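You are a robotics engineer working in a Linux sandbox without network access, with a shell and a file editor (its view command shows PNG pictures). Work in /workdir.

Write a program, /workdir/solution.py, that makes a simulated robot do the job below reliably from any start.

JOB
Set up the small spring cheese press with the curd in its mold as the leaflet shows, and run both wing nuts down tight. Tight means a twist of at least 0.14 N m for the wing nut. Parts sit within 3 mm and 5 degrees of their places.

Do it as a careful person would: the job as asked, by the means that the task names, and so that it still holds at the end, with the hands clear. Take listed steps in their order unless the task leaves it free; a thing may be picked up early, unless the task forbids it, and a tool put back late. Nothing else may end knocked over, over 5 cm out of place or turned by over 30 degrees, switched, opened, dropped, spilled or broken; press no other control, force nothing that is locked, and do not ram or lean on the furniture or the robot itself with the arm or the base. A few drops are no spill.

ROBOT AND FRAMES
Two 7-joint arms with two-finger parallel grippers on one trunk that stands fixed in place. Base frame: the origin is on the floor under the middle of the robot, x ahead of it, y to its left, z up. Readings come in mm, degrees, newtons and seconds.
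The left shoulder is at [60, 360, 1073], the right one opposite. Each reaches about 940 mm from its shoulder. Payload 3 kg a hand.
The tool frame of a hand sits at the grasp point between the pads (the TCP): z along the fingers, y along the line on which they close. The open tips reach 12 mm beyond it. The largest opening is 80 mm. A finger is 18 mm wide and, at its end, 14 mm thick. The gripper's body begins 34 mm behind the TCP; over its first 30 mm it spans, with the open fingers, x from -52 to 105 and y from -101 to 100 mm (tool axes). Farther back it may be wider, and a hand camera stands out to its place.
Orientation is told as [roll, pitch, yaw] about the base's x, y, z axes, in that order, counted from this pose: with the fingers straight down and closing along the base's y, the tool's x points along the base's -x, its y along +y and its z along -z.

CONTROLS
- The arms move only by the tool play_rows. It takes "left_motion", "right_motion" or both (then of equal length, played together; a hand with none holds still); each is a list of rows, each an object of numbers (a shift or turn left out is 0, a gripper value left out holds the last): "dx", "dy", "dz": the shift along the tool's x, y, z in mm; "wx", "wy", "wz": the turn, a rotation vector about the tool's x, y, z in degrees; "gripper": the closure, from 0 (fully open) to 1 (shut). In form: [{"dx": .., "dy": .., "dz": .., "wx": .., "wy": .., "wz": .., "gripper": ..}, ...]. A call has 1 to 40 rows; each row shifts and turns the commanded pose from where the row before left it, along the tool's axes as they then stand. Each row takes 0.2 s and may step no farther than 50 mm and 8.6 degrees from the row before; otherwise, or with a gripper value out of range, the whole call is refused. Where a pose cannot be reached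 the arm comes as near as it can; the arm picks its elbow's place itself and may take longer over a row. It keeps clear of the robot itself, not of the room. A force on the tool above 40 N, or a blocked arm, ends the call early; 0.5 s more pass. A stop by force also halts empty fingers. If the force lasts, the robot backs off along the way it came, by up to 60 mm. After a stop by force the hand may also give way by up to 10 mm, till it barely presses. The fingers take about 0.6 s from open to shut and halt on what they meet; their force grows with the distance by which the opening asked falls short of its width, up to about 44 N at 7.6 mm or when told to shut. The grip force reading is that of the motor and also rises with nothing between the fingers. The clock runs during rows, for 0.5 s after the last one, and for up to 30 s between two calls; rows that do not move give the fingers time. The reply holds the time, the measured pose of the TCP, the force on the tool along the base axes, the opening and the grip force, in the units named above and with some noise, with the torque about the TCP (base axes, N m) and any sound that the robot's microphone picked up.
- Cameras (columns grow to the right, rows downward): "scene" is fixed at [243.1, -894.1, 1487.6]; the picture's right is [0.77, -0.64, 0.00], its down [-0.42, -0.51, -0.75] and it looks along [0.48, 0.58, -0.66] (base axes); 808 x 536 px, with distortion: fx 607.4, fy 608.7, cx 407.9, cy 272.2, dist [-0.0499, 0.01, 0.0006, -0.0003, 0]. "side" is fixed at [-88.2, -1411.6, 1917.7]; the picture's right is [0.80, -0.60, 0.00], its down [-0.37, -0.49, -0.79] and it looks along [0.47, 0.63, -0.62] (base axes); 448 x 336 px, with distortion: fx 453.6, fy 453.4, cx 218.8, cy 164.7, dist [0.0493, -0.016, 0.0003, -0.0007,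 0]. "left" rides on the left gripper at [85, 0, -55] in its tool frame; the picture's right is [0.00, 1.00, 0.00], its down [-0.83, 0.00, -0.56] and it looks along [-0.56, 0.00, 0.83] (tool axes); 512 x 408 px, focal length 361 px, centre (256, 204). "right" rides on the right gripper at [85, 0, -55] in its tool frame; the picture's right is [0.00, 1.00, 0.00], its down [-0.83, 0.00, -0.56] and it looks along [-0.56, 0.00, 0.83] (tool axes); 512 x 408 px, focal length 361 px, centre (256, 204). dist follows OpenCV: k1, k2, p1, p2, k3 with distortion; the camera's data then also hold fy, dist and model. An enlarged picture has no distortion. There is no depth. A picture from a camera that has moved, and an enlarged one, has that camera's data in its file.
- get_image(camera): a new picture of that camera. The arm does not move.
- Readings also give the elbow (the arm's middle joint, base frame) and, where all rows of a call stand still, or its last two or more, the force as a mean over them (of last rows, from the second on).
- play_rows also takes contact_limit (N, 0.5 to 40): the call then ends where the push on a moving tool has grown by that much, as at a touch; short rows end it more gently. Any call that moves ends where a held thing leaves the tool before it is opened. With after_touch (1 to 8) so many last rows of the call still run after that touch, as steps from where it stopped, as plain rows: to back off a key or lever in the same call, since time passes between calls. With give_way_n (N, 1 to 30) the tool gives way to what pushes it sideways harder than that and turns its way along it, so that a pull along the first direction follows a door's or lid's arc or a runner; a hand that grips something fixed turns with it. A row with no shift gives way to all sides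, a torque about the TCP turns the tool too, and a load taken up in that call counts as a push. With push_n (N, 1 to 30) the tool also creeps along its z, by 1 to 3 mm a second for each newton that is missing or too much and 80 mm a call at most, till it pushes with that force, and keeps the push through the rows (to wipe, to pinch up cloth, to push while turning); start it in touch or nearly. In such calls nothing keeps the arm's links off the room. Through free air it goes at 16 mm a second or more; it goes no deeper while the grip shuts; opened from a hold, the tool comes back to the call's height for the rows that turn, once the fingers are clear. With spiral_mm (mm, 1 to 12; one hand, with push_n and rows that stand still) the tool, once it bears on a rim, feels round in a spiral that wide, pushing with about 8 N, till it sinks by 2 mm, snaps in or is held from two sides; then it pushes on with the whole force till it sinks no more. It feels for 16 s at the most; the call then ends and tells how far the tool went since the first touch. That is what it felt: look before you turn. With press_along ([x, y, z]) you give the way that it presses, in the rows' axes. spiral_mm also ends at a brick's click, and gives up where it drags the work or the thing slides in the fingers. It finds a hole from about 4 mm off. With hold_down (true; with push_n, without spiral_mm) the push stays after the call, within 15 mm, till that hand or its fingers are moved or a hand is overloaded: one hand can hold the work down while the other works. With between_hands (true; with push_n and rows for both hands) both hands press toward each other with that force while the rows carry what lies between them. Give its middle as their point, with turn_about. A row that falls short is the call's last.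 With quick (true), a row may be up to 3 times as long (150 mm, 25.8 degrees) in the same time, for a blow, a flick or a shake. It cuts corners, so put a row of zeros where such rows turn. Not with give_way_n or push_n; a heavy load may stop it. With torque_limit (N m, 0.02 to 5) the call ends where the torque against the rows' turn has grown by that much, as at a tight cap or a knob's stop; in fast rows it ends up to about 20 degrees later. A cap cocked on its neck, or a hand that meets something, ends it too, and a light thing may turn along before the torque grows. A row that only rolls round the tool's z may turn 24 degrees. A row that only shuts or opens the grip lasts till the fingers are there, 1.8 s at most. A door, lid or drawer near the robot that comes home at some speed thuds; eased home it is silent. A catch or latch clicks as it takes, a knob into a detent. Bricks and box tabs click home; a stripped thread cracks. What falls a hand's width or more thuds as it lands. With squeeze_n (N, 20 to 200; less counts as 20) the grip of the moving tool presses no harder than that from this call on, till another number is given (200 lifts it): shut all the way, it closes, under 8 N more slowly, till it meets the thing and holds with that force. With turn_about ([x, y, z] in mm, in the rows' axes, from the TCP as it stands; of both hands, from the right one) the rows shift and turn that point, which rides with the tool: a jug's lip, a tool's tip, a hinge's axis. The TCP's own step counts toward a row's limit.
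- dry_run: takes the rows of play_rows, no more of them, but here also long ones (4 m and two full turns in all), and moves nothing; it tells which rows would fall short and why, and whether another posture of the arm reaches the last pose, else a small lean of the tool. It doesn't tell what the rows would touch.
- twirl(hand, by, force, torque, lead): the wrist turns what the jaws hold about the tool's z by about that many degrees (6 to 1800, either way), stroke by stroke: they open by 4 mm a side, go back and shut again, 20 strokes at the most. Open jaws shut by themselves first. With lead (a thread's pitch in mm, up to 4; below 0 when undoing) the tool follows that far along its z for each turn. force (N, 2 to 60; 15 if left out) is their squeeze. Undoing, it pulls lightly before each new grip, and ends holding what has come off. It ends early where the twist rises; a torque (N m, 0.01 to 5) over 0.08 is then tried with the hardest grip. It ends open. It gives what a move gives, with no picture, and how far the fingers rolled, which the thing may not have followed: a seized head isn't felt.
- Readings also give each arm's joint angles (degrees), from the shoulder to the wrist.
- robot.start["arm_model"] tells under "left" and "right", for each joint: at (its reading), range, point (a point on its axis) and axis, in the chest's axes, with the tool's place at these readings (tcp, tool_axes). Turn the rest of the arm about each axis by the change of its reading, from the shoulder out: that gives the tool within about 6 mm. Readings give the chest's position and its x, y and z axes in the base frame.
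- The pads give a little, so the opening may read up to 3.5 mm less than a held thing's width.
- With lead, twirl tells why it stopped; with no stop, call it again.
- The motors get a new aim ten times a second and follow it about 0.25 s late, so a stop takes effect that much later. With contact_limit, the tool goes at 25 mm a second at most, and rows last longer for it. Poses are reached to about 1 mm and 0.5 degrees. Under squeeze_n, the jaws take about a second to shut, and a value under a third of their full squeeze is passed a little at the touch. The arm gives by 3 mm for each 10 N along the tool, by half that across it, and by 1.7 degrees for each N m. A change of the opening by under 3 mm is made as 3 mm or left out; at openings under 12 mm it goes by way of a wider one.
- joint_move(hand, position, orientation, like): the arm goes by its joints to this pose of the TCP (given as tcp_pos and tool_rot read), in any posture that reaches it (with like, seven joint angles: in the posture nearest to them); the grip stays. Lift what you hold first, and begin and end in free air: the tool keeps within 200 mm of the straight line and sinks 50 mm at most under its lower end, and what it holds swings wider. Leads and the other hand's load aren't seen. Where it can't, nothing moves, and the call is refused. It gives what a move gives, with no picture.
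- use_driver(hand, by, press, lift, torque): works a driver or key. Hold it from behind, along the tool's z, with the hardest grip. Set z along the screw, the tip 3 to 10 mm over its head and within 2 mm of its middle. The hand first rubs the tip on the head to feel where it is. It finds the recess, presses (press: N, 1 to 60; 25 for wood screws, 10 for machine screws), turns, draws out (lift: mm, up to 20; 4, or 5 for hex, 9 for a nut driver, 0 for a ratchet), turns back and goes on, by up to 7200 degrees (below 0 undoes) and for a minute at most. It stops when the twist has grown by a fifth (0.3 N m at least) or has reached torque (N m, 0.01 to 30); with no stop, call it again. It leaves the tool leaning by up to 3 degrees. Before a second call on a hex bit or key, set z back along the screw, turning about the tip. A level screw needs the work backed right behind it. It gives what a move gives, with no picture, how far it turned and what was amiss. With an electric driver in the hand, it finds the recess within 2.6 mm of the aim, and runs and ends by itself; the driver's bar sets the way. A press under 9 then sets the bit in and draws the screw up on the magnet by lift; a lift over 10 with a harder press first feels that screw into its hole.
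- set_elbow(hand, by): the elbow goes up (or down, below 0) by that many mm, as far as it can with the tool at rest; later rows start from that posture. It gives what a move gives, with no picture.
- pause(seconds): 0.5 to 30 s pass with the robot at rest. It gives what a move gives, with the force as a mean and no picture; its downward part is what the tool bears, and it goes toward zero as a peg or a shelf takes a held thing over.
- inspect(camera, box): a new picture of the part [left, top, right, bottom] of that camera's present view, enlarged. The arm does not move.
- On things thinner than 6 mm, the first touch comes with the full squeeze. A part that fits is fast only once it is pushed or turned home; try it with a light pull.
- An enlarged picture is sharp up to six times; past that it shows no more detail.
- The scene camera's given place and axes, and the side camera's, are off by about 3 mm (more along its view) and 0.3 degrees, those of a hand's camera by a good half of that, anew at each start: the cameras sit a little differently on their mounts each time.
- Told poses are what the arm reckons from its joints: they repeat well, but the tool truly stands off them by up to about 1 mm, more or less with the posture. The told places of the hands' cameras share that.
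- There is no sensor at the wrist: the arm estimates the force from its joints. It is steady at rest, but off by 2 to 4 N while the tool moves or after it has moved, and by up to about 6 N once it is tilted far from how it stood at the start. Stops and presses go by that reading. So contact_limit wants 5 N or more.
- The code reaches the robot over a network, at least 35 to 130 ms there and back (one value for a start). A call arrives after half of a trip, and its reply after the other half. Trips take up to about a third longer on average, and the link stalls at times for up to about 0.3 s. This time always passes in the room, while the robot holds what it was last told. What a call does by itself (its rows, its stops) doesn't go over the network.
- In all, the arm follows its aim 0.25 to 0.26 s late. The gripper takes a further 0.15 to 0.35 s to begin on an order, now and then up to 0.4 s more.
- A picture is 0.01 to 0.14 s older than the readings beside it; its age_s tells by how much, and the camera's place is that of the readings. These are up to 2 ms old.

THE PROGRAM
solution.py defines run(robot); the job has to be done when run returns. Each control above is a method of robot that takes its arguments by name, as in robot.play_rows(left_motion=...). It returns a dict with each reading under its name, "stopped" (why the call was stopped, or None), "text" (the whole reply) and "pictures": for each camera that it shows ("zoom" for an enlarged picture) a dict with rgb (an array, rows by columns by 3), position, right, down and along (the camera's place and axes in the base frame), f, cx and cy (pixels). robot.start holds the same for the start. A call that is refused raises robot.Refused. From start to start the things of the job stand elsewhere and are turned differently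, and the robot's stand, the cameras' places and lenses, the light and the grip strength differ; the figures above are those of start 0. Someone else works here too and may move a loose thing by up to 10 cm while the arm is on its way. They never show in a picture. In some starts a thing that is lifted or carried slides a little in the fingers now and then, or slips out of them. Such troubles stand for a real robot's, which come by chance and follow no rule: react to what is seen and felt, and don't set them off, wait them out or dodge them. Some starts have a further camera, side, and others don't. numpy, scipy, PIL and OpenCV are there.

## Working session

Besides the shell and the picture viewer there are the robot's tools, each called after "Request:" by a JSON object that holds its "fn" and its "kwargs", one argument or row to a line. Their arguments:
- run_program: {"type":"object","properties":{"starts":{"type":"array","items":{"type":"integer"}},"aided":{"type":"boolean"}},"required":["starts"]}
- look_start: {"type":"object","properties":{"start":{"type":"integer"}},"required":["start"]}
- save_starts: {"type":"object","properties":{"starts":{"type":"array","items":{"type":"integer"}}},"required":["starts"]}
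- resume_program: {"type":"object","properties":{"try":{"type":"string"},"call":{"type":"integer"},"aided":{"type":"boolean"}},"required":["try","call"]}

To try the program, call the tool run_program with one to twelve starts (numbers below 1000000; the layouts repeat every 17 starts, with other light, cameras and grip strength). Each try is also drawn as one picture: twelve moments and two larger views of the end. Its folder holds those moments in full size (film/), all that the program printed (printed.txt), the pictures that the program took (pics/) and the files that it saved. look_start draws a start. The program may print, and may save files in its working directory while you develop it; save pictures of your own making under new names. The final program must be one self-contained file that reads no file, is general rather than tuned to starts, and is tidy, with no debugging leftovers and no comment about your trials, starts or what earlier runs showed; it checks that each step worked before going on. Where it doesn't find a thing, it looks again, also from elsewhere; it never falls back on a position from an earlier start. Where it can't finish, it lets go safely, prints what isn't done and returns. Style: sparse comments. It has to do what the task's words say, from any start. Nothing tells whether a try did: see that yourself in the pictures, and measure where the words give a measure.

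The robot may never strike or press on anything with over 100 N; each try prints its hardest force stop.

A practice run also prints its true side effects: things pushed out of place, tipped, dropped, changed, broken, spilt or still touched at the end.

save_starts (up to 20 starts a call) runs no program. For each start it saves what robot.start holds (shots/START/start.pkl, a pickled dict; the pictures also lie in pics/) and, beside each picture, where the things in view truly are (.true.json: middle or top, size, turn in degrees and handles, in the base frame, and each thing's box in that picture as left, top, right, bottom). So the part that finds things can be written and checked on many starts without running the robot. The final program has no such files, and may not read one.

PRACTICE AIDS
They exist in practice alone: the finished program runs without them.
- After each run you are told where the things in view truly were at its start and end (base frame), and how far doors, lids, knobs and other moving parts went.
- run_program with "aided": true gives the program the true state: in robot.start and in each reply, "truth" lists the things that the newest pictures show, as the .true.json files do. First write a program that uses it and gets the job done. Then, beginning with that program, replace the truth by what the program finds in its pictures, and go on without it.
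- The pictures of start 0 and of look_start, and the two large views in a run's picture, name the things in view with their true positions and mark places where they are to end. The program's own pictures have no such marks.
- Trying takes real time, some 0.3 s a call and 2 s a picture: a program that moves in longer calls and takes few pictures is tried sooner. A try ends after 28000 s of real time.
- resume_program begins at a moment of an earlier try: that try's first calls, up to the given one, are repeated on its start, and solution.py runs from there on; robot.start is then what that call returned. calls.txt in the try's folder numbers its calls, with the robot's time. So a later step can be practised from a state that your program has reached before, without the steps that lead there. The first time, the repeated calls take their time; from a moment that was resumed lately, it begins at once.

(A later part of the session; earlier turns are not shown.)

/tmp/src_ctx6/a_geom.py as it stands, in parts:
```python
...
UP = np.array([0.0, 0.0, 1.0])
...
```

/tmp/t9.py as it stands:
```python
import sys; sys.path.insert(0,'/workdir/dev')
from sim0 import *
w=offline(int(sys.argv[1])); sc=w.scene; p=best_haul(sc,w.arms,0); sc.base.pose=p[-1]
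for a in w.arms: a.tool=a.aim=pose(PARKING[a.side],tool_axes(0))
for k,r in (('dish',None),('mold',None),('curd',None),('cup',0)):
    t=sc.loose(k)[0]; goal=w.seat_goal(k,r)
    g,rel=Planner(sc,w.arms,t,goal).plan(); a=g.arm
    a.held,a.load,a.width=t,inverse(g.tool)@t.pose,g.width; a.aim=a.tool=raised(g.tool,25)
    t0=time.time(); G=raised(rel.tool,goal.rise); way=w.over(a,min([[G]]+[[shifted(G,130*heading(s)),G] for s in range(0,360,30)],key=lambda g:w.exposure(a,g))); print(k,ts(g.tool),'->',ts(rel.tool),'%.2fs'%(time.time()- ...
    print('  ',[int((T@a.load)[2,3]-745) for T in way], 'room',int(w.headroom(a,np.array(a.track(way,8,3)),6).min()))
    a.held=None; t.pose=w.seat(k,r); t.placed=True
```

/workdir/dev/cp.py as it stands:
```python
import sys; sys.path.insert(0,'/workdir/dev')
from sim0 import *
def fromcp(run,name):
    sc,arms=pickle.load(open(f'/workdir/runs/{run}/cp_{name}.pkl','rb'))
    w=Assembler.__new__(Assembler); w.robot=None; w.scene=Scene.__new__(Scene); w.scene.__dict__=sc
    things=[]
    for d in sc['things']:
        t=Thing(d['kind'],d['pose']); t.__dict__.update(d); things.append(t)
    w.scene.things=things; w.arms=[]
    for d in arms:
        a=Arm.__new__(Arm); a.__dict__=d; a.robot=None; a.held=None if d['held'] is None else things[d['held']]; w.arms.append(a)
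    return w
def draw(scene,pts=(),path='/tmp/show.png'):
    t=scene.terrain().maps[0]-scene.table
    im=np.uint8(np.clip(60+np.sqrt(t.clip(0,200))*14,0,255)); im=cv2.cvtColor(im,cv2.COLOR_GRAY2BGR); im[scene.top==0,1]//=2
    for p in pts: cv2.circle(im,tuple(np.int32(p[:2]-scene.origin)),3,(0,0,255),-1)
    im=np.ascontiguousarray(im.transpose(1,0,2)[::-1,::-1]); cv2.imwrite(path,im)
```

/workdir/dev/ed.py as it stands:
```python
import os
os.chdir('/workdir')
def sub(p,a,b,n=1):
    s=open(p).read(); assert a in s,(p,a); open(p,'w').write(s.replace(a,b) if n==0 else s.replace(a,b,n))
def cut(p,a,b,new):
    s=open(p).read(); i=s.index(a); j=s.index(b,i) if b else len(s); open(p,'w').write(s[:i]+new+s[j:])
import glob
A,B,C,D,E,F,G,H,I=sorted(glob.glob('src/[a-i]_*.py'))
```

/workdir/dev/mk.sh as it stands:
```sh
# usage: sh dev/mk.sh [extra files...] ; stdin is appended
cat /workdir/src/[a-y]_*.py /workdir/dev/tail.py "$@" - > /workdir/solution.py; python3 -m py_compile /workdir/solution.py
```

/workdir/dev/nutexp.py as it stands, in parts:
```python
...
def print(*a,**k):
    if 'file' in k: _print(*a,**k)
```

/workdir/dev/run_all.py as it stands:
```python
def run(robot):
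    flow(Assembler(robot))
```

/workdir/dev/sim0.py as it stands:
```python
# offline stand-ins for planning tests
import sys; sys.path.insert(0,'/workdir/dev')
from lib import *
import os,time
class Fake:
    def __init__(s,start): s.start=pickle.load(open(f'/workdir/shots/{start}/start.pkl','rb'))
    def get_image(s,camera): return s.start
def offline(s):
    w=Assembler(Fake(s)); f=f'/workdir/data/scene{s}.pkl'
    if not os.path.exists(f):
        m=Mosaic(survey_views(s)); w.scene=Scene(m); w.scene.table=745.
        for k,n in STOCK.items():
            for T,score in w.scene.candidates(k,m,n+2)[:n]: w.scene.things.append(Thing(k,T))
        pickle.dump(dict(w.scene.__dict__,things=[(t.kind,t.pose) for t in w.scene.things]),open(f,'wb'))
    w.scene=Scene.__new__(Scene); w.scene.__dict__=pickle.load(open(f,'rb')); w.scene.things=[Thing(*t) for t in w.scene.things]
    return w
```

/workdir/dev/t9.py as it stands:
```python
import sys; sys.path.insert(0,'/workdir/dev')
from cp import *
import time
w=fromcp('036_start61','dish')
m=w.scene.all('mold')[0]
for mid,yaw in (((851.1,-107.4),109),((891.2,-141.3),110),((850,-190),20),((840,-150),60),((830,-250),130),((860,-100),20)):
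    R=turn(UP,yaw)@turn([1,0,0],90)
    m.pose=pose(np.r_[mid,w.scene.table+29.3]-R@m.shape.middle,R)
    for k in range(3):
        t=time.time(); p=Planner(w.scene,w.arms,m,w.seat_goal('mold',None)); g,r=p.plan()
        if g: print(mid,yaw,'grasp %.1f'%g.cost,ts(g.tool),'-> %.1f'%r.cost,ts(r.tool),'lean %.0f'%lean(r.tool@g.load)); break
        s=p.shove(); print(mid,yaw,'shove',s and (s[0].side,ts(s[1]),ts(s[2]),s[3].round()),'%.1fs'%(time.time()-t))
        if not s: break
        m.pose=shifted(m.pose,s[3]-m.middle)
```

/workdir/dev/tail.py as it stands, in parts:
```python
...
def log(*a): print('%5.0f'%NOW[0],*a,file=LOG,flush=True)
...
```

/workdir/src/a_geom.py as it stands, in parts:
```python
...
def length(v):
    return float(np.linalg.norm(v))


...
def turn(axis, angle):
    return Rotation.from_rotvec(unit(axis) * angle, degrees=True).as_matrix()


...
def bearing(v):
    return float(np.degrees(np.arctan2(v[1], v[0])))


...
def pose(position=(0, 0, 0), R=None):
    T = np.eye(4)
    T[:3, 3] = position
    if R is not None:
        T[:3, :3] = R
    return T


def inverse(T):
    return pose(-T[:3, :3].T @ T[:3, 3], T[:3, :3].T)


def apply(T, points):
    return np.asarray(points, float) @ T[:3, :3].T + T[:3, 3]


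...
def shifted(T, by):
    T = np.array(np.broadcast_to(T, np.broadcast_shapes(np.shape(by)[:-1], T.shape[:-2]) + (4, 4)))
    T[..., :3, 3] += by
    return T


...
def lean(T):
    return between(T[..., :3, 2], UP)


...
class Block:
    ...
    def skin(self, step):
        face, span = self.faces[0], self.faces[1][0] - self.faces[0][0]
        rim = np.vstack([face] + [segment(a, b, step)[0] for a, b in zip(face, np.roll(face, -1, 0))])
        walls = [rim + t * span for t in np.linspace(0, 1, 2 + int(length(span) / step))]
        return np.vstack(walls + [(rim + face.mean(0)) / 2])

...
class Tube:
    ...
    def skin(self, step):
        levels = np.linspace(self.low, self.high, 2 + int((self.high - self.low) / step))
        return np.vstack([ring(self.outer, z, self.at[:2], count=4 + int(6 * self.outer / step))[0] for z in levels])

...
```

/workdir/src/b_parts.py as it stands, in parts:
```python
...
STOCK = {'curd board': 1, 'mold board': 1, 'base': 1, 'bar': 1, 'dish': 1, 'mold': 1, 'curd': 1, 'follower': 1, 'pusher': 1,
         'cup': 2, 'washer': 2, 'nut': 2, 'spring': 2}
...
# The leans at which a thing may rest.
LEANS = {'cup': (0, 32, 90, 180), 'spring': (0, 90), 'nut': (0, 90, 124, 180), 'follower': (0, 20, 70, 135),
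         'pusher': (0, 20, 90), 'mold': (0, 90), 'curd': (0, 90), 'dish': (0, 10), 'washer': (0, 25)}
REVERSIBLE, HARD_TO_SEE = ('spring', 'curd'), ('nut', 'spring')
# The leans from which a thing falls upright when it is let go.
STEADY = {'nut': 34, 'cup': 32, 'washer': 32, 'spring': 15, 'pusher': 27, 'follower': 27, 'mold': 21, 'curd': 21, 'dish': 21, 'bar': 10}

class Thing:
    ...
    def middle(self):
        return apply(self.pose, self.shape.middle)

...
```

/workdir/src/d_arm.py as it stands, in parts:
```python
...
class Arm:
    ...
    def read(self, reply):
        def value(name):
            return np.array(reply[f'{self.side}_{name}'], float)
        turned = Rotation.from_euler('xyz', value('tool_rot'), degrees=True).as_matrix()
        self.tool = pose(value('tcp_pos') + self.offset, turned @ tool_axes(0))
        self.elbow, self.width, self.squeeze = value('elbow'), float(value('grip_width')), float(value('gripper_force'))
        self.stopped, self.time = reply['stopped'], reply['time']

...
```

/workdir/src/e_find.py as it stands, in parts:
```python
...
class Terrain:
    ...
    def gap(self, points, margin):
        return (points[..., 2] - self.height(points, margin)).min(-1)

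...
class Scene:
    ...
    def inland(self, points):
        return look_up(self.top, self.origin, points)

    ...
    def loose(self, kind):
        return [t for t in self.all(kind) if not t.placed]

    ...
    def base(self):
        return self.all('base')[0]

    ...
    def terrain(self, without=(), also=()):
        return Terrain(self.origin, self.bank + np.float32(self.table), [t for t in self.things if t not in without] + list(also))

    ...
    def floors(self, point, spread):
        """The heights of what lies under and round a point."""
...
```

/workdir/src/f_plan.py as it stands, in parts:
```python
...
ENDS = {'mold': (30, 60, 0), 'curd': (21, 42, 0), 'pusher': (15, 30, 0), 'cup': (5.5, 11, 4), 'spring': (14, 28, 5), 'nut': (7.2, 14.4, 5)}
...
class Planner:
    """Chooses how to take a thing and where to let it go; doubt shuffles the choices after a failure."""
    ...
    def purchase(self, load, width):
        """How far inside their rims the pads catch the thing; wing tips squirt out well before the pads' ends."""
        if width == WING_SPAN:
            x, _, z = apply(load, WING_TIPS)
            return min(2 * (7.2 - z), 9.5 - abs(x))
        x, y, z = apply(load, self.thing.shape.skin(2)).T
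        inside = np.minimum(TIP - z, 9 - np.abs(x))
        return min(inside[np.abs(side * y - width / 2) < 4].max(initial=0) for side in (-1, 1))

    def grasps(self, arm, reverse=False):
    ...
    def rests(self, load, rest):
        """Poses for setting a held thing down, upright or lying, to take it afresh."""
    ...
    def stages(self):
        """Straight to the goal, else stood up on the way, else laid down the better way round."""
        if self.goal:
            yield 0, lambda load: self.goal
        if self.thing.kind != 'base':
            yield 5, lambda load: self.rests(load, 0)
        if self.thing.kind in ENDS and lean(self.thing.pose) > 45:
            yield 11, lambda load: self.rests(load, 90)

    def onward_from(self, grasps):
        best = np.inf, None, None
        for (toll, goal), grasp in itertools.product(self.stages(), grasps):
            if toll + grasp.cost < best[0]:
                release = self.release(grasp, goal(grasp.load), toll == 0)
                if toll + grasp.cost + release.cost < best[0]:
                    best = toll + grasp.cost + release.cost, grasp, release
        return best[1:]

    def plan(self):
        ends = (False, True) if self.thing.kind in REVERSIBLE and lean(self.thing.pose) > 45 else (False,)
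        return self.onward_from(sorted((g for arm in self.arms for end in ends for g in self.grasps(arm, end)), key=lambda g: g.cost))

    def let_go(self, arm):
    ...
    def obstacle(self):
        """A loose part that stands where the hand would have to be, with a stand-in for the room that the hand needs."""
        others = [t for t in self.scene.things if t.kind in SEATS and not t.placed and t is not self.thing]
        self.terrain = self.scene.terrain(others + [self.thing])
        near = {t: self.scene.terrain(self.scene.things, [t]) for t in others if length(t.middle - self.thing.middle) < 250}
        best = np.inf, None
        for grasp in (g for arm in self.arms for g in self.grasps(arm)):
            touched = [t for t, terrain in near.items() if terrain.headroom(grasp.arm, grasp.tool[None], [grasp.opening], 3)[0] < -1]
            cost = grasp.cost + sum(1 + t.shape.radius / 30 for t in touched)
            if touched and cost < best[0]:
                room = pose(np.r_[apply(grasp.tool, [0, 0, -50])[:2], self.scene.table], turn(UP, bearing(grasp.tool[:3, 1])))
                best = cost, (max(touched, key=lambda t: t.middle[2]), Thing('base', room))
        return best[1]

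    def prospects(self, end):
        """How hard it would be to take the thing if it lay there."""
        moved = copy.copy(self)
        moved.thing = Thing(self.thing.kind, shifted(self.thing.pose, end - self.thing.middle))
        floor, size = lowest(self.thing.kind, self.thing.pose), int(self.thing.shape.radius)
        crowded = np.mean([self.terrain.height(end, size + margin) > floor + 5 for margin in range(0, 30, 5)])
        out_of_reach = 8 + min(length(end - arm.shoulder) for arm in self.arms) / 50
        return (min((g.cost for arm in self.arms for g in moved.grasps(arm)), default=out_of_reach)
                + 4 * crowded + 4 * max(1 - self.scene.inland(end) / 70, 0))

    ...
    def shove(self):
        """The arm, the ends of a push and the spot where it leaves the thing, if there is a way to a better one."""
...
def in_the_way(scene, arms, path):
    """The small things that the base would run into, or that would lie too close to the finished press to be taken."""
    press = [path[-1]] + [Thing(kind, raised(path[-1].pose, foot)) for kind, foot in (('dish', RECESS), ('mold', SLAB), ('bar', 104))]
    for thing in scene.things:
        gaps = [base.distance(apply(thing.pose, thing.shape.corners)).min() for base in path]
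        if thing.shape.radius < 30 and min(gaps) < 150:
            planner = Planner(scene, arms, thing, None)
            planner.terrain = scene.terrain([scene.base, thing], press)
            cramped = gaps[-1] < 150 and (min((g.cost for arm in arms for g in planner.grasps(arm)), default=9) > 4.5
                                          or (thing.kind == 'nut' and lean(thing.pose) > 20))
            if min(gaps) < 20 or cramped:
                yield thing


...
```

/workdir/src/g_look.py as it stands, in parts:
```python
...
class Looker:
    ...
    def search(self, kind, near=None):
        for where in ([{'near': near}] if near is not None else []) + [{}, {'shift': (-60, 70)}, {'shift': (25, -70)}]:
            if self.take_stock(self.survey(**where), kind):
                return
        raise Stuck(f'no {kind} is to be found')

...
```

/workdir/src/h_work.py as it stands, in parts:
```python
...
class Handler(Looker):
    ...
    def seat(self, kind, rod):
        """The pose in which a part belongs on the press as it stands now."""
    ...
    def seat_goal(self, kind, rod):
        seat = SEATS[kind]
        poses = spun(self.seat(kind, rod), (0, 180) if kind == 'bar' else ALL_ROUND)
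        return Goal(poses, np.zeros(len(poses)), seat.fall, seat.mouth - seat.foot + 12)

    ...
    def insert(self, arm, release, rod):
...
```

View /tmp/show.png

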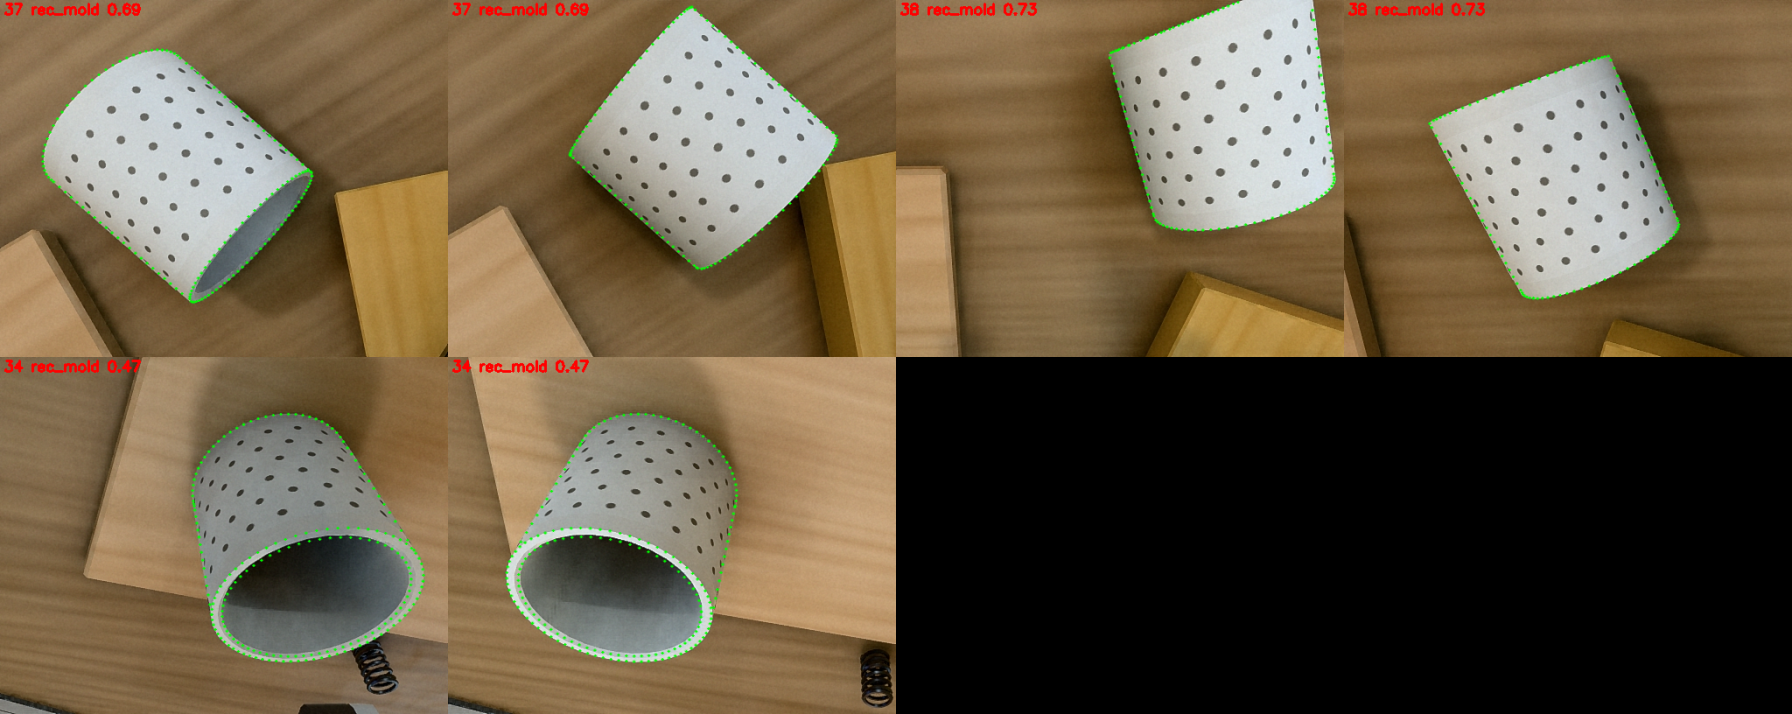

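```bash
cd /workdir; cat > /tmp/e.py <<'EOF'
exec(open('/workdir/dev/ed.py').read())
sub(B,"('spring', 'curd'), ('nut'","('spring', 'curd', 'mold', 'pusher'), ('nut'")
sub(F,"return min(2 * (7.2 - z), 9.5 - abs(x))","return min(2 * (7.2 - z), 9.5 - abs(x), 5.5)")
sub(F,"out_of_reach = 8 + min(length(end - arm.shoulder) for arm in self.arms) / 50","out_of_reach = 12 + max(min(length(end - arm.shoulder) for arm in self.arms) - 800, 0) / 12")
sub(F,"""        best = np.inf, None
        for distance, way""","""        best = self.prospects(self.thing.middle) + 6 + 3 * self.doubt, None
        for distance, way""")
sub(F,"min((g.cost for arm in self.arms for g in moved.grasps(arm)), default=out_of_reach)","min((g.cost for g in moved.all_grasps()), default=out_of_reach)")
sub(F,"""    def plan(self):
        ends = (False, True) if self.thing.kind in REVERSIBLE and lean(self.thing.pose) > 45 else (False,)
        return self.onward_from(sorted((g for arm in self.arms for end in ends for g in self.grasps(arm, end)), key=lambda g: g.cost))
""","""    def all_grasps(self):
        ends = (False, True) if self.thing.kind in REVERSIBLE and lean(self.thing.pose) > 45 else (False,)
        return sorted((g for arm in self.arms for end in ends for g in self.grasps(arm, end)), key=lambda g: g.cost)

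    def plan(self):
        return self.onward_from(self.all_grasps())
""")
sub(F,"for grasp in (g for arm in self.arms for g in self.grasps(arm)):","for grasp in self.all_grasps():")
sub(F,"min((g.cost for arm in arms for g in planner.grasps(arm)), default=9)","min((g.cost for g in planner.all_grasps()), default=9)")
EOF
python3 /tmp/e.py; python3 dev/t9.py
cat > dev/t11.py <<'EOF'
# Monte Carlo: where can a dropped thing be recovered from?
import sys; sys.path.insert(0,'/workdir/dev')
from cp import *
import time
run,cp,kind,n=sys.argv[1:5]; rod=0 if STOCK[kind]==2 else None
w=fromcp(run,cp); w.scene.reserved=[w.scene.base]; m=w.scene.loose(kind)[0]; rng=np.random.default_rng(1); home=m.middle.copy(); seat=w.seat(kind,rod)[:3,3]
out=collections.Counter(); t0=time.time()
while sum(out.values())<int(n):
    p=home+rng.random()*(seat-home)+np.r_[rng.normal(0,45,2),0]
    tilt=rng.choice([l for l in LEANS[kind] if l in (0,90,70,124,180,135)]); R=turn(UP,rng.uniform(0,360))@turn([1,0,0],tilt)
    fl=w.scene.floors(p,m.shape.radius*0.7)
    if np.ptp(fl)>1 or w.scene.inland(p)<10: continue
    pos=np.r_[p[:2],0]-R@m.shape.middle; pos[2]=fl[0]-(m.shape.corners@R.T)[:,2].min(); m.pose=pose(pos,R)
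    if w.scene.terrain([m]).gap(apply(m.pose,m.shape.skin(3)),0)<-1.5: continue
    res='stuck'; first=m.middle.round(); y=bearing(R[:,2])
    for k in range(3):
        pl=Planner(w.scene,w.arms,m,w.seat_goal(kind,rod),0.6*k); g,r=pl.plan()
        if g: res='ok%d'%k; break
        if Planner(w.scene,w.arms,m,None,0.6*k).obstacle(): res='obstacle'; break
        s=Planner(w.scene,w.arms,m,None,0.6*k).shove()
        if s: m.pose=shifted(m.pose,s[3]-m.middle)
    out[res]+=1
    if res=='stuck': print(kind,'stuck',first,'in press frame',apply(inverse(w.scene.base.pose),first).round(),'tilt',tilt,'axis %.0f'%y,'grasps',len(pl.all_grasps()),flush=True)
print(kind,dict(out),'%.0fs'%(time.time()-t0))
EOF
(python3 dev/t11.py 036_start60 dish mold 60; python3 dev/t11.py 036_start60 mold curd 60;  python3 dev/t11.py 036_start60 curd follower 60 ) > /tmp/o1 2>&1 &
(python3 dev/t11.py 036_start60 follower pusher 60; python3 dev/t11.py 036_start60 bar cup 50; python3 dev/t11.py 036_start60 cup1 spring 50) > /tmp/o2 2>&1; wait; cat /tmp/o1 /tmp/o2
```

```text
(851.1, -107.4) 109 grasp 2.2 [ 833.8 -113.4  777.3] y19 s6.0 -> 2.1 [744.2  -2.7 790.6] y15 s4.0 lean 88
(891.2, -141.3) 110 grasp 3.8 [ 873.2 -147.1  777.1] y-158 s23.3 -> 2.3 [ 617.7 -292.8  778.9] y-90 s16.0 lean 88
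(850, -190) 20 grasp 4.6 [ 856.  -208.4  776.9] y-67 s29.8 -> 3.6 [ 708.3 -177.4  814.6] y71 s64.0 lean 0
(840, -150) 60 shove None 1.0s
(830, -250) 130 grasp 3.6 [ 815.1 -262.5  781.4] y40 s30.0 -> 3.2 [ 706.8 -181.5  814.8] y-109 s60.0 lean 0
(860, -100) 20 grasp 3.1 [ 860.  -100.   774.3] y20 s20.0 -> 2.1 [761.7   2.  786.2] y30 s8.0 lean 90
mold {'ok0': 60} 47s
curd stuck [ 855. -222.  770.] in press frame [151.   6.  24.] tilt 90 axis 51 grasps 0
curd {'ok0': 59, 'stuck': 1} 92s
follower stuck [ 842. -289.  761.] in press frame [158. -62.  15.] tilt 135 axis 22 grasps 6
follower stuck [ 839. -369.  775.] in press frame [ 179. -139.   29.] tilt 135 axis 80 grasps 21
follower stuck [ 861. -226.  761.] in press frame [157.   4.  15.] tilt 135 axis -50 grasps 10
follower stuck [ 975. -440.  761.] in press frame [ 330. -166.   15.] tilt 135 axis -7 grasps 0
follower stuck [ 953. -371.  774.] in press frame [ 288. -107.   28.] tilt 70 axis 40 grasps 0
follower stuck [ 910. -368.  761.] in press frame [ 246. -117.   15.] tilt 135 axis 128 grasps 8
follower stuck [ 829. -266.  761.] in press frame [139. -44.  15.] tilt 135 axis 14 grasps 3
follower stuck [ 915. -433.  761.] in press frame [ 270. -178.   15.] tilt 135 axis 126 grasps 1
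follower stuck [ 761. -225.  795.] in press frame [ 62. -25.  49.] tilt 70 axis -26 grasps 0
follower stuck [ 909. -387.  774.] in press frame [ 251. -136.   28.] tilt 70 axis 89 grasps 0
follower stuck [ 915. -403.  761.] in press frame [ 262. -149.   15.] tilt 135 axis 131 grasps 2
follower stuck [ 949. -466.  760.] in press frame [ 313. -199.   14.] tilt 0 axis 0 grasps 0
follower stuck [ 930. -357.  761.] in press frame [ 262. -101.   15.] tilt 135 axis -103 grasps 5
follower stuck [ 829. -210.  761.] in press frame [122.  10.  15.] tilt 135 axis -160 grasps 0
follower stuck [ 943. -384.  774.] in press frame [ 283. -123.   28.] tilt 70 axis -43 grasps 6
follower stuck [ 858. -210.  774.] in press frame [150.  18.  28.] tilt 70 axis 91 grasps 3
follower stuck [ 949. -377.  761.] in press frame [ 286. -114.   15.] tilt 135 axis -44 grasps 0
follower stuck [ 844. -243.  761.] in press frame [146. -17.  15.] tilt 135 axis 39 grasps 12
follower stuck [ 884. -266.  761.] in press frame [191. -27.  15.] tilt 135 axis 137 grasps 2
follower stuck [ 880. -291.  774.] in press frame [195. -53.  28.] tilt 70 axis 66 grasps 9
follower {'stuck': 20, 'obstacle': 17, 'ok0': 22, 'ok1': 1} 212s
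pusher stuck [ 991. -534.  769.] in press frame [ 375. -250.   23.] tilt 90 axis -7 grasps 0
pusher stuck [ 968. -457.  761.] in press frame [ 330. -183.   15.] tilt 0 axis 0 grasps 0
pusher stuck [ 931. -528.  769.] in press frame [ 316. -262.   23.] tilt 90 axis 126 grasps 0
pusher stuck [ 953. -540.  769.] in press frame [ 340. -267.   23.] tilt 90 axis -152 grasps 0
pusher stuck [ 967. -569.  761.] in press frame [ 362. -291.   15.] tilt 0 axis 0 grasps 0
pusher stuck [ 943. -434.  769.] in press frame [ 299. -169.   23.] tilt 90 axis -103 grasps 0
pusher stuck [ 955. -456.  761.] in press frame [ 317. -186.   15.] tilt 0 axis 0 grasps 0
pusher stuck [ 966. -477.  769.] in press frame [ 334. -203.   23.] tilt 90 axis -44 grasps 0
pusher stuck [ 921. -580.  761.] in press frame [ 322. -315.   15.] tilt 0 axis 0 grasps 0
pusher stuck [ 637. -201.  790.] in press frame [-62. -38.  44.] tilt 90 axis 173 grasps 0
pusher {'ok0': 49, 'stuck': 10, 'ok1': 1} 135s
cup stuck [ 645. -199.  778.] in press frame [-56. -34.  32.] tilt 90 axis 135 grasps 0
cup stuck [ 639. -208.  771.] in press frame [-59. -45.  25.] tilt 0 axis 0 grasps 0
cup {'ok0': 48, 'stuck': 2} 60s
spring stuck [ 661. -123.  773.] in press frame [-65.  43.  28.] tilt 90 axis -160 grasps 0
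spring {'ok0': 48, 'stuck': 1, 'obstacle': 1} 77s
```

```bash
cd /workdir; cat > /tmp/e.py <<'EOF'
exec(open('/workdir/dev/ed.py').read())
sub(B,"STEADY = {'nut': 34, 'cup': 32, 'washer': 32, 'spring': 15, 'pusher': 27, 'follower': 27, 'mold': 21, 'curd': 21, 'dish': 21, 'bar': 10}",
"STEADY = {'nut': 34, 'cup': 42, 'washer': 32, 'spring': 15, 'pusher': 36, 'follower': 55, 'mold': 27, 'curd': 27, 'dish': 21, 'bar': 10}")
sub(B,"'follower': (0, 20, 70, 135)","'follower': (0, 20, 80, 135)")
sub(F,"""        if self.thing.kind in ENDS and lean(self.thing.pose) > 45:
            yield 11, lambda load: self.rests(load, 90)""","""        if self.thing.kind != 'base' and lean(self.thing.pose) > 45:
            yield 11, lambda load: self.rests(load, 90 if self.thing.kind in ENDS else 135)""")
EOF
python3 /tmp/e.py; sed -i 's/(0,90,70,124/(0,90,80,124/' dev/t11.py
cat > dev/slips.py <<'EOF'
import glob,re,sys,numpy as np
n=0
for path in sorted(sum((glob.glob('runs/%s*/log.txt'%r) for r in sys.argv[1:]),[])):
    L=open(path).read().split('\n'); kind=None; out=[]; t0=0; p0=None; done=[l for l in L if '==' in l]
    for l in L:
        m=re.search(r'plan (\w+) n',l)
        if m: kind=m[1]
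        m=re.search(r'^\s*(\d+) +grip (0\.0|4\d\.\d) . \[(.*?)\]',l)
        if m and (m[2]=='0.0' or kind=='curd'): t0=int(m[1]); p0=np.array(m[3].split(),float)
        m=re.search(r'^\s*(\d+) +STOP . \[(.*?)\].*left the t',l)
        if m and p0 is not None:
            d=np.array(m[2].split(),float)-p0
            if int(m[1])>t0 or d[2]>5: out.append('%s@%s(+%ds xy%.0f z%.0f)'%(kind,m[1],int(m[1])-t0,np.hypot(*d[:2]),d[2]))
        m=re.search(r'^\s*(\d+) TROUBLE the (\w+) is not where',l)
        if m: out.append('MOVED %s@%s'%(m[2],m[1]))
    if len(done)>8: print(path[5:-8],' '.join(out))
EOF
python3 dev/slips.py 02 030 034 036 | cut -c1-260; python3 dev/t11.py 036_start60 curd follower 40
```

```text
026_start3 pusher@506(+6s xy136 z37)
026_start4 curd@389(+1s xy0 z0) cup@781(+5s xy121 z67) nut@1228(+5s xy2 z24) MOVED nut@1309
026_start6 curd@535(+1s xy0 z0) MOVED nut@1683
026_start8 curd@587(+1s xy0 z0) spring@1088(+4s xy311 z181) MOVED spring@1206
028_start43 curd@452(+3s xy0 z4) MOVED cup@785 nut@1463(+217s xy243 z139)
028_start44 MOVED base@305 MOVED base@358 MOVED base@415
028_start45 nut@211(+1s xy0 z18) MOVED curd@489 spring@862(+5s xy72 z36)
029_start48 curd@378(+8s xy87 z33) washer@1016(+6s xy128 z17)
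029_start49 
029_start62 nut@343(+60s xy17 z1) MOVED nut@365 follower@819(+1s xy0 z25)
030_start34 dish@230(+1s xy1 z24) curd@409(+42s xy449 z-20) bar@718(+4s xy86 z61) washer@1178(+6s xy158 z114)
030_start39 dish@252(+1s xy1 z24)
030_start41 curd@398(+52s xy445 z-19) nut@1156(+12s xy105 z36)
030_start46 curd@421(+3s xy1 z22) bar@617(+5s xy62 z18) MOVED bar@684 MOVED bar@754 MOVED bar@786 MOVED bar@818 MOVED bar@847 MOVED bar@887
030_start47 curd@354(+53s xy422 z-21)
030_start50 nut@167(+8s xy22 z12) curd@367(+53s xy402 z-20) nut@920(+1s xy0 z20) nut@964(+1s xy1 z19) nut@1010(+47s xy2 z8) nut@1047(+37s xy4 z-0) nut@1234(+1s xy1 z19) nut@1287(+1s xy0 z20)
034_start53 nut@1565(+439s xy228 z140)
034_start54 curd@384(+46s xy402 z-19) washer@900(+6s xy75 z38) nut@1183(+1s xy1 z25) nut@1819(+454s xy315 z140)
034_start55 curd@366(+45s xy444 z-20) nut@1097(+16s xy165 z3) nut@1564(+427s xy216 z144)
034_start56 nut@140(+1s xy0 z23) dish@328(+1s xy0 z25) curd@489(+2s xy0 z5) washer@980(+5s xy110 z20)
036_start51 MOVED dish@297 curd@497(+44s xy450 z-19)
036_start57 nut@185(+47s xy69 z1) dish@320(+1s xy1 z26) curd@484(+3s xy0 z25) nut@1138(+0s xy1 z21) nut@1192(+1s xy1 z21) nut@1247(+1s xy0 z19) nut@1301(+1s xy1 z20) nut@1350(+1s xy0 z20)
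036_start58 curd@385(+56s xy444 z-18)
036_start59 
036_start60 MOVED nut@276 curd@508(+2s xy0 z5)
follower stuck [ 975. -440.  761.] in press frame [ 330. -166.   15.] tilt 135 axis -7 grasps 0
follower stuck [ 953. -371.  773.] in press frame [ 288. -107.   27.] tilt 80 axis 40 grasps 0
follower stuck [ 761. -225.  793.] in press frame [ 62. -25.  47.] tilt 80 axis -26 grasps 0
follower stuck [ 909. -387.  773.] in press frame [ 251. -136.   27.] tilt 80 axis 89 grasps 0
follower stuck [ 949. -466.  760.] in press frame [ 313. -199.   14.] tilt 0 axis 0 grasps 0
follower stuck [ 829. -210.  761.] in press frame [122.  10.  15.] tilt 135 axis -160 grasps 0
follower {'ok0': 34, 'stuck': 6} 71s
```

```bash
cd /workdir; sh dev/mk.sh < dev/run_all.py
```

```text
(no output)
```

Request:
{"fn": "run_program", "kwargs": {
  "starts": [61,63,64,65,66,67]
}}

```text
start 61: the program ran to its end; ended at 1686 s after 1086 calls; force stops 0; side effects: none; picture: runs/038_start61/film.png
truly, at the start (base frame, mm): spring press base middle [795.0, -231.0, 825.0], turned -164.0 degrees; whey dish middle [799.0, 167.0, 768.0], turned 139.0 degrees; cheese mold middle [800.0, 15.0, 787.0], turned -90.0 degrees; drained curd middle [839.0, -385.0, 778.0], turned -90.0 degrees; maple follower middle [900.0, -562.0, 767.0], turned 10.0 degrees; walnut pusher middle [929.0, -437.0, 760.0], turned -27.0 degrees; oak crossbar middle [755.0, -465.0, 774.0], turned -90.0 degrees; spring cup middle [623.0, 136.0, 750.0], turned 99.0 degrees; press spring middle [896.0, 132.0, 759.0], turned -92.0 degrees; wide washer middle [685.0, 55.0, 766.0], turned -90.0 degrees; spring cup middle [708.0, -374.0, 762.0], turned 18.0 degrees; press spring middle [730.0, -617.0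, 759.0], turned 135.0 degrees; wide washer middle [685.0, -495.0, 766.0], turned -90.0 degrees; wing nut middle [685.0, -58.0, 753.0], turned -11.0 degrees; wing nut middle [641.0, -582.0, 765.0], turned -135.0 degrees; curd board middle [760.0, -465.0, 758.0], turned -90.0 degrees
truly, at the end (base frame, mm): spring press base middle [718.0, -171.0, 825.0], turned 157.0 degrees; whey dish middle [718.0, -172.0, 772.0], turned -80.0 degrees; cheese mold middle [717.0, -171.0, 795.0], turned -158.0 degrees; drained curd middle [715.0, -171.0, 786.0], turned -101.0 degrees; maple follower middle [717.0, -171.0, 823.0], turned 23.0 degrees; walnut pusher middle [717.0, -171.0, 834.0], turned 70.0 degrees; oak crossbar middle [718.0, -171.0, 856.0], turned -23.0 degrees; spring cup middle [649.0, -141.0, 868.0], turned 90.0 degrees; press spring middle [649.0, -141.0, 880.0], turned -76.0 degrees; wide washer middle [650.0, -141.0, 895.0], turned -91.0 degrees; spring cup middle [787.0, -201.0, 868.0], turned 9.0 degrees; press spring middle [787.0, -200.0, 880.0], turned 127.0 degrees; wide washer middle [788.0, -200.0, 895.0], turned -62.0 degrees; wing nut middle [649.0, -142.0, 908.0], turned 118.0 degrees; wing nut middle [787.0, -201.0, 908.0], turned 117.0 degrees
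trying again: stopped in row 6 (right hand): the held thing left the tool; the commanded pose is now the measured one
trying again: stopped in row 32 (right hand): the held thing left the tool; the commanded pose is now the measured one
real 2013 sim 1686 cpu 169 rss 365

start 63: the program ran to its end; ended at 1656 s after 1015 calls; force stops 0; side effects: none; picture: runs/038_start63/film.png
truly, at the start (base frame, mm): spring press base middle [813.0, -202.0, 825.0], turned 4.0 degrees; whey dish middle [815.0, 228.0, 768.0], turned -27.0 degrees; cheese mold middle [761.0, 88.0, 787.0], turned 168.0 degrees; drained curd middle [843.0, -346.0, 778.0], turned -91.0 degrees; maple follower middle [866.0, -427.0, 773.0], turned -92.0 degrees; walnut pusher middle [938.0, -416.0, 760.0], turned 70.0 degrees; oak crossbar middle [758.0, -425.0, 774.0], turned -91.0 degrees; spring cup middle [842.0, 119.0, 762.0], turned 141.0 degrees; press spring middle [896.0, 115.0, 759.0], turned -99.0 degrees; wide washer middle [685.0, 105.0, 766.0], turned -90.0 degrees; spring cup middle [648.0, -338.0, 762.0], turned 172.0 degrees; press spring middle [685.0, -406.0, 771.0], turned -158.0 degrees; wide washer middle [688.0, -455.0, 766.0], turned -91.0 degrees; wing nut middle [714.0, 6.0, 765.0], turned -69.0 degrees; wing nut middle [637.0, -509.0, 755.0], turned 69.0 degrees; cheese mold board middle [760.0, 135.0, 758.0], turned -90.0 degrees
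truly, at the end (base frame, mm): spring press base middle [739.0, -131.0, 825.0], turned -39.0 degrees; whey dish middle [739.0, -131.0, 772.0], turned 27.0 degrees; cheese mold middle [738.0, -132.0, 795.0], turned 132.0 degrees; drained curd middle [737.0, -134.0, 786.0], turned -100.0 degrees; maple follower middle [737.0, -133.0, 823.0], turned -98.0 degrees; walnut pusher middle [737.0, -133.0, 834.0], turned -11.0 degrees; oak crossbar middle [739.0, -130.0, 856.0], turned -39.0 degrees; spring cup middle [682.0, -83.0, 868.0], turned 114.0 degrees; press spring middle [681.0, -82.0, 880.0], turned -118.0 degrees; wide washer middle [682.0, -83.0, 895.0], turned -130.0 degrees; spring cup middle [797.0, -178.0, 868.0], turned 148.0 degrees; press spring middle [796.0, -178.0, 880.0], turned -179.0 degrees; wide washer middle [797.0, -179.0, 895.0], turned -112.0 degrees; wing nut middle [681.0, -84.0, 908.0], turned 132.0 degrees; wing nut middle [797.0, -179.0, 908.0], turned 162.0 degrees
trying again: stopped in row 1 (right hand): the held thing left the tool; the commanded pose is now the measured one
real 1978 sim 1656 cpu 169 rss 386

start 64: the program ran to its end; ended at 1492 s after 1010 calls; force stops 0; side effects: none; picture: runs/038_start64/film.png
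truly, at the start (base frame, mm): spring press base middle [840.0, -192.0, 825.0], turned -176.0 degrees; whey dish middle [790.0, 157.0, 768.0], turned 174.0 degrees; cheese mold middle [806.0, 35.0, 787.0], turned 31.0 degrees; drained curd middle [839.0, -385.0, 778.0], turned -90.0 degrees; maple follower middle [821.0, -524.0, 773.0], turned 46.0 degrees; walnut pusher middle [926.0, -481.0, 760.0], turned -170.0 degrees; oak crossbar middle [755.0, -465.0, 774.0], turned -90.0 degrees; spring cup middle [633.0, 119.0, 750.0], turned 103.0 degrees; press spring middle [695.0, 211.0, 771.0], turned -175.0 degrees; wide washer middle [685.0, 55.0, 766.0], turned -90.0 degrees; spring cup middle [641.0, -387.0, 762.0], turned 2.0 degrees; press spring middle [621.0, -524.0, 759.0], turned -79.0 degrees; wide washer middle [685.0, -495.0, 766.0], turned -90.0 degrees; wing nut middle [673.0, -92.0, 753.0], turned 99.0 degrees; wing nut middle [678.0, -624.0, 753.0], turned -126.0 degrees; curd board middle [760.0, -465.0, 758.0], turned -90.0 degrees
truly, at the end (base frame, mm): spring press base middle [673.0, -204.0, 825.0], turned 168.0 degrees; whey dish middle [671.0, -204.0, 772.0], turned 162.0 degrees; cheese mold middle [672.0, -203.0, 795.0], turned 18.0 degrees; drained curd middle [671.0, -202.0, 786.0], turned -124.0 degrees; maple follower middle [671.0, -203.0, 823.0], turned 35.0 degrees; walnut pusher middle [672.0, -203.0, 834.0], turned -123.0 degrees; oak crossbar middle [673.0, -204.0, 856.0], turned 169.0 degrees; spring cup middle [746.0, -219.0, 868.0], turned 94.0 degrees; press spring middle [746.0, -218.0, 880.0], turned 174.0 degrees; wide washer middle [747.0, -219.0, 895.0], turned -96.0 degrees; spring cup middle [599.0, -188.0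, 868.0], turned -9.0 degrees; press spring middle [598.0, -189.0, 880.0], turned -89.0 degrees; wide washer middle [600.0, -189.0, 895.0], turned 174.0 degrees; wing nut middle [746.0, -219.0, 908.0], turned -67.0 degrees; wing nut middle [599.0, -189.0, 908.0], turned -66.0 degrees
real 1932 sim 1492 cpu 174 rss 388

start 65: the program ran to its end; ended at 1453 s after 956 calls; force stops 0; side effects: none; picture: runs/038_start65/film.png
truly, at the start (base frame, mm): spring press base middle [797.0, -135.0, 825.0], turned 21.0 degrees; whey dish middle [904.0, 112.0, 763.0], turned 129.0 degrees; cheese mold middle [762.0, 72.0, 787.0], turned 115.0 degrees; drained curd middle [923.0, -320.0, 766.0], turned -115.0 degrees; maple follower middle [820.0, -381.0, 773.0], turned -20.0 degrees; walnut pusher middle [910.0, -482.0, 760.0], turned 25.0 degrees; oak crossbar middle [755.0, -415.0, 774.0], turned -90.0 degrees; spring cup middle [658.0, 168.0, 762.0], turned -116.0 degrees; press spring middle [630.0, 260.0, 759.0], turned -40.0 degrees; wide washer middle [685.0, 105.0, 766.0], turned -90.0 degrees; spring cup middle [705.0, -347.0, 762.0], turned 153.0 degrees; press spring middle [683.0, -558.0, 759.0], turned -63.0 degrees; wide washer middle [685.0, -445.0, 766.0], turned -90.0 degrees; wing nut middle [696.0, 51.0, 765.0], turned 89.0 degrees; wing nut middle [620.0, -385.0, 755.0], turned 84.0 degrees; curd board middle [760.0, -415.0, 758.0], turned -90.0 degrees
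truly, at the end (base frame, mm): spring press base middle [683.0, -100.0, 825.0], turned -14.0 degrees; whey dish middle [684.0, -101.0, 772.0], turned 114.0 degrees; cheese mold middle [685.0, -100.0, 795.0], turned 101.0 degrees; drained curd middle [686.0, -99.0, 786.0], turned -67.0 degrees; maple follower middle [685.0, -100.0, 823.0], turned -19.0 degrees; walnut pusher middle [685.0, -99.0, 834.0], turned 72.0 degrees; oak crossbar middle [683.0, -100.0, 856.0], turned -14.0 degrees; spring cup middle [610.0, -83.0, 868.0], turned -114.0 degrees; press spring middle [609.0, -84.0, 880.0], turned -54.0 degrees; wide washer middle [610.0, -83.0, 895.0], turned -112.0 degrees; spring cup middle [755.0, -117.0, 868.0], turned 156.0 degrees; press spring middle [755.0, -118.0, 880.0], turned -61.0 degrees; wide washer middle [755.0, -118.0, 895.0], turned -156.0 degrees; wing nut middle [756.0, -118.0, 908.0], turned 111.0 degrees; wing nut middle [610.0, -83.0, 908.0], turned -53.0 degrees
real 1856 sim 1453 cpu 149 rss 389

start 66: the program ran to its end; ended at 611 s after 485 calls; force stops 0; side effects: none; picture: runs/038_start66/film.png
truly, at the start (base frame, mm): spring press base middle [818.0, -199.0, 825.0], turned -78.0 degrees; whey dish middle [836.0, 187.0, 768.0], turned 86.0 degrees; cheese mold middle [781.0, 46.0, 787.0], turned 25.0 degrees; drained curd middle [839.0, -385.0, 778.0], turned -90.0 degrees; maple follower middle [923.0, -423.0, 761.0], turned -152.0 degrees; walnut pusher middle [819.0, -484.0, 772.0], turned 101.0 degrees; oak crossbar middle [755.0, -465.0, 774.0], turned -90.0 degrees; spring cup middle [753.0, 198.0, 762.0], turned -25.0 degrees; press spring middle [753.0, 140.0, 771.0], turned 70.0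 degrees; wide washer middle [689.0, 55.0, 766.0], turned -90.0 degrees; spring cup middle [658.0, -382.0, 762.0], turned -65.0 degrees; press spring middle [616.0, -554.0, 753.0], turned 90.0 degrees; wide washer middle [685.0, -495.0, 766.0], turned -90.0 degrees; wing nut middle [652.0, -124.0, 753.0], turned -11.0 degrees; wing nut middle [631.0, -612.0, 753.0], turned -64.0 degrees; cheese mold board middle [764.0, 85.0, 758.0], turned -90.0 degrees
truly, at the end (base frame, mm): spring press base middle [679.0, -148.0, 825.0], turned -41.0 degrees; whey dish middle [680.0, -147.0, 772.0], turned 34.0 degrees; cheese mold middle [782.0, 48.0, 787.0], turned 25.0 degrees; drained curd middle [839.0, -385.0, 778.0], turned -90.0 degrees; maple follower middle [923.0, -423.0, 761.0], turned -152.0 degrees; walnut pusher middle [819.0, -484.0, 772.0], turned 101.0 degrees; oak crossbar middle [755.0, -465.0, 774.0], turned -90.0 degrees; spring cup middle [754.0, 200.0, 762.0], turned -25.0 degrees; press spring middle [755.0, 142.0, 771.0], turned 70.0 degrees; wide washer middle [690.0, 56.0, 766.0], turned -90.0 degrees; spring cup middle [687.0, -388.0, 762.0], turned -65.0 degrees; press spring middle [616.0, -554.0, 753.0], turned 90.0 degrees; wide washer middle [685.0, -495.0, 766.0], turned -90.0 degrees; wing nut middle [689.0, -16.0, 767.0], turned 164.0 degrees; wing nut middle [631.0, -612.0, 753.0], turned -64.0 degrees
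trying again: the dish is not where it was
             ~^^^^^^^^^^^^
  File "solution.py", line 2151, in _
    log('SEARCH',kind,near); return old(w,kind,near)
                                    ~~~^^^^^^^^^^^^^
  File "solution.py", line 1563, in search
    raise Stuck(f'no {kind} is to be found')
<run_path>.Stuck: no dish is to be found

real 552 sim 611 cpu 75 rss 423

start 67: the program ran to its end; ended at 1608 s after 1023 calls; force stops 0; side effects: none; picture: runs/038_start67/film.png
truly, at the start (base frame, mm): spring press base middle [823.0, -140.0, 825.0], turned 73.0 degrees; whey dish middle [745.0, 203.0, 768.0], turned -2.0 degrees; cheese mold middle [800.0, 65.0, 787.0], turned -90.0 degrees; drained curd middle [839.0, -335.0, 778.0], turned -90.0 degrees; maple follower middle [810.0, -431.0, 773.0], turned -178.0 degrees; walnut pusher middle [869.0, -511.0, 772.0], turned 19.0 degrees; oak crossbar middle [755.0, -415.0, 774.0], turned -90.0 degrees; spring cup middle [640.0, 149.0, 756.0], turned -146.0 degrees; press spring middle [651.0, 214.0, 771.0], turned -138.0 degrees; wide washer middle [685.0, 105.0, 766.0], turned -90.0 degrees; spring cup middle [808.0, -525.0, 762.0], turned 32.0 degrees; press spring middle [630.0, -408.0, 759.0], turned -25.0 degrees; wide washer middle [685.0, -445.0, 766.0], turned -90.0 degrees; wing nut middle [667.0, -7.0, 754.0], turned 148.0 degrees; wing nut middle [650.0, -493.0, 764.0], turned 109.0 degrees; cheese mold board middle [760.0, 135.0, 758.0], turned -90.0 degrees
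truly, at the end (base frame, mm): spring press base middle [697.0, -129.0, 825.0], turned 14.0 degrees; whey dish middle [697.0, -130.0, 772.0], turned -2.0 degrees; cheese mold middle [696.0, -131.0, 795.0], turned -92.0 degrees; drained curd middle [697.0, -129.0, 786.0], turned -91.0 degrees; maple follower middle [697.0, -131.0, 823.0], turned -178.0 degrees; walnut pusher middle [698.0, -131.0, 834.0], turned 16.0 degrees; oak crossbar middle [697.0, -129.0, 856.0], turned -165.0 degrees; spring cup middle [769.0, -110.0, 868.0], turned 132.0 degrees; press spring middle [768.0, -111.0, 880.0], turned -138.0 degrees; wide washer middle [769.0, -111.0, 895.0], turned -91.0 degrees; spring cup middle [624.0, -148.0, 868.0], turned 45.0 degrees; press spring middle [624.0, -149.0, 880.0], turned -29.0 degrees; wide washer middle [624.0, -149.0, 895.0], turned -16.0 degrees; wing nut middle [769.0, -110.0, 908.0], turned 125.0 degrees; wing nut middle [624.0, -148.0, 908.0], turned 131.0 degrees
real 1950 sim 1608 cpu 182 rss 417
```

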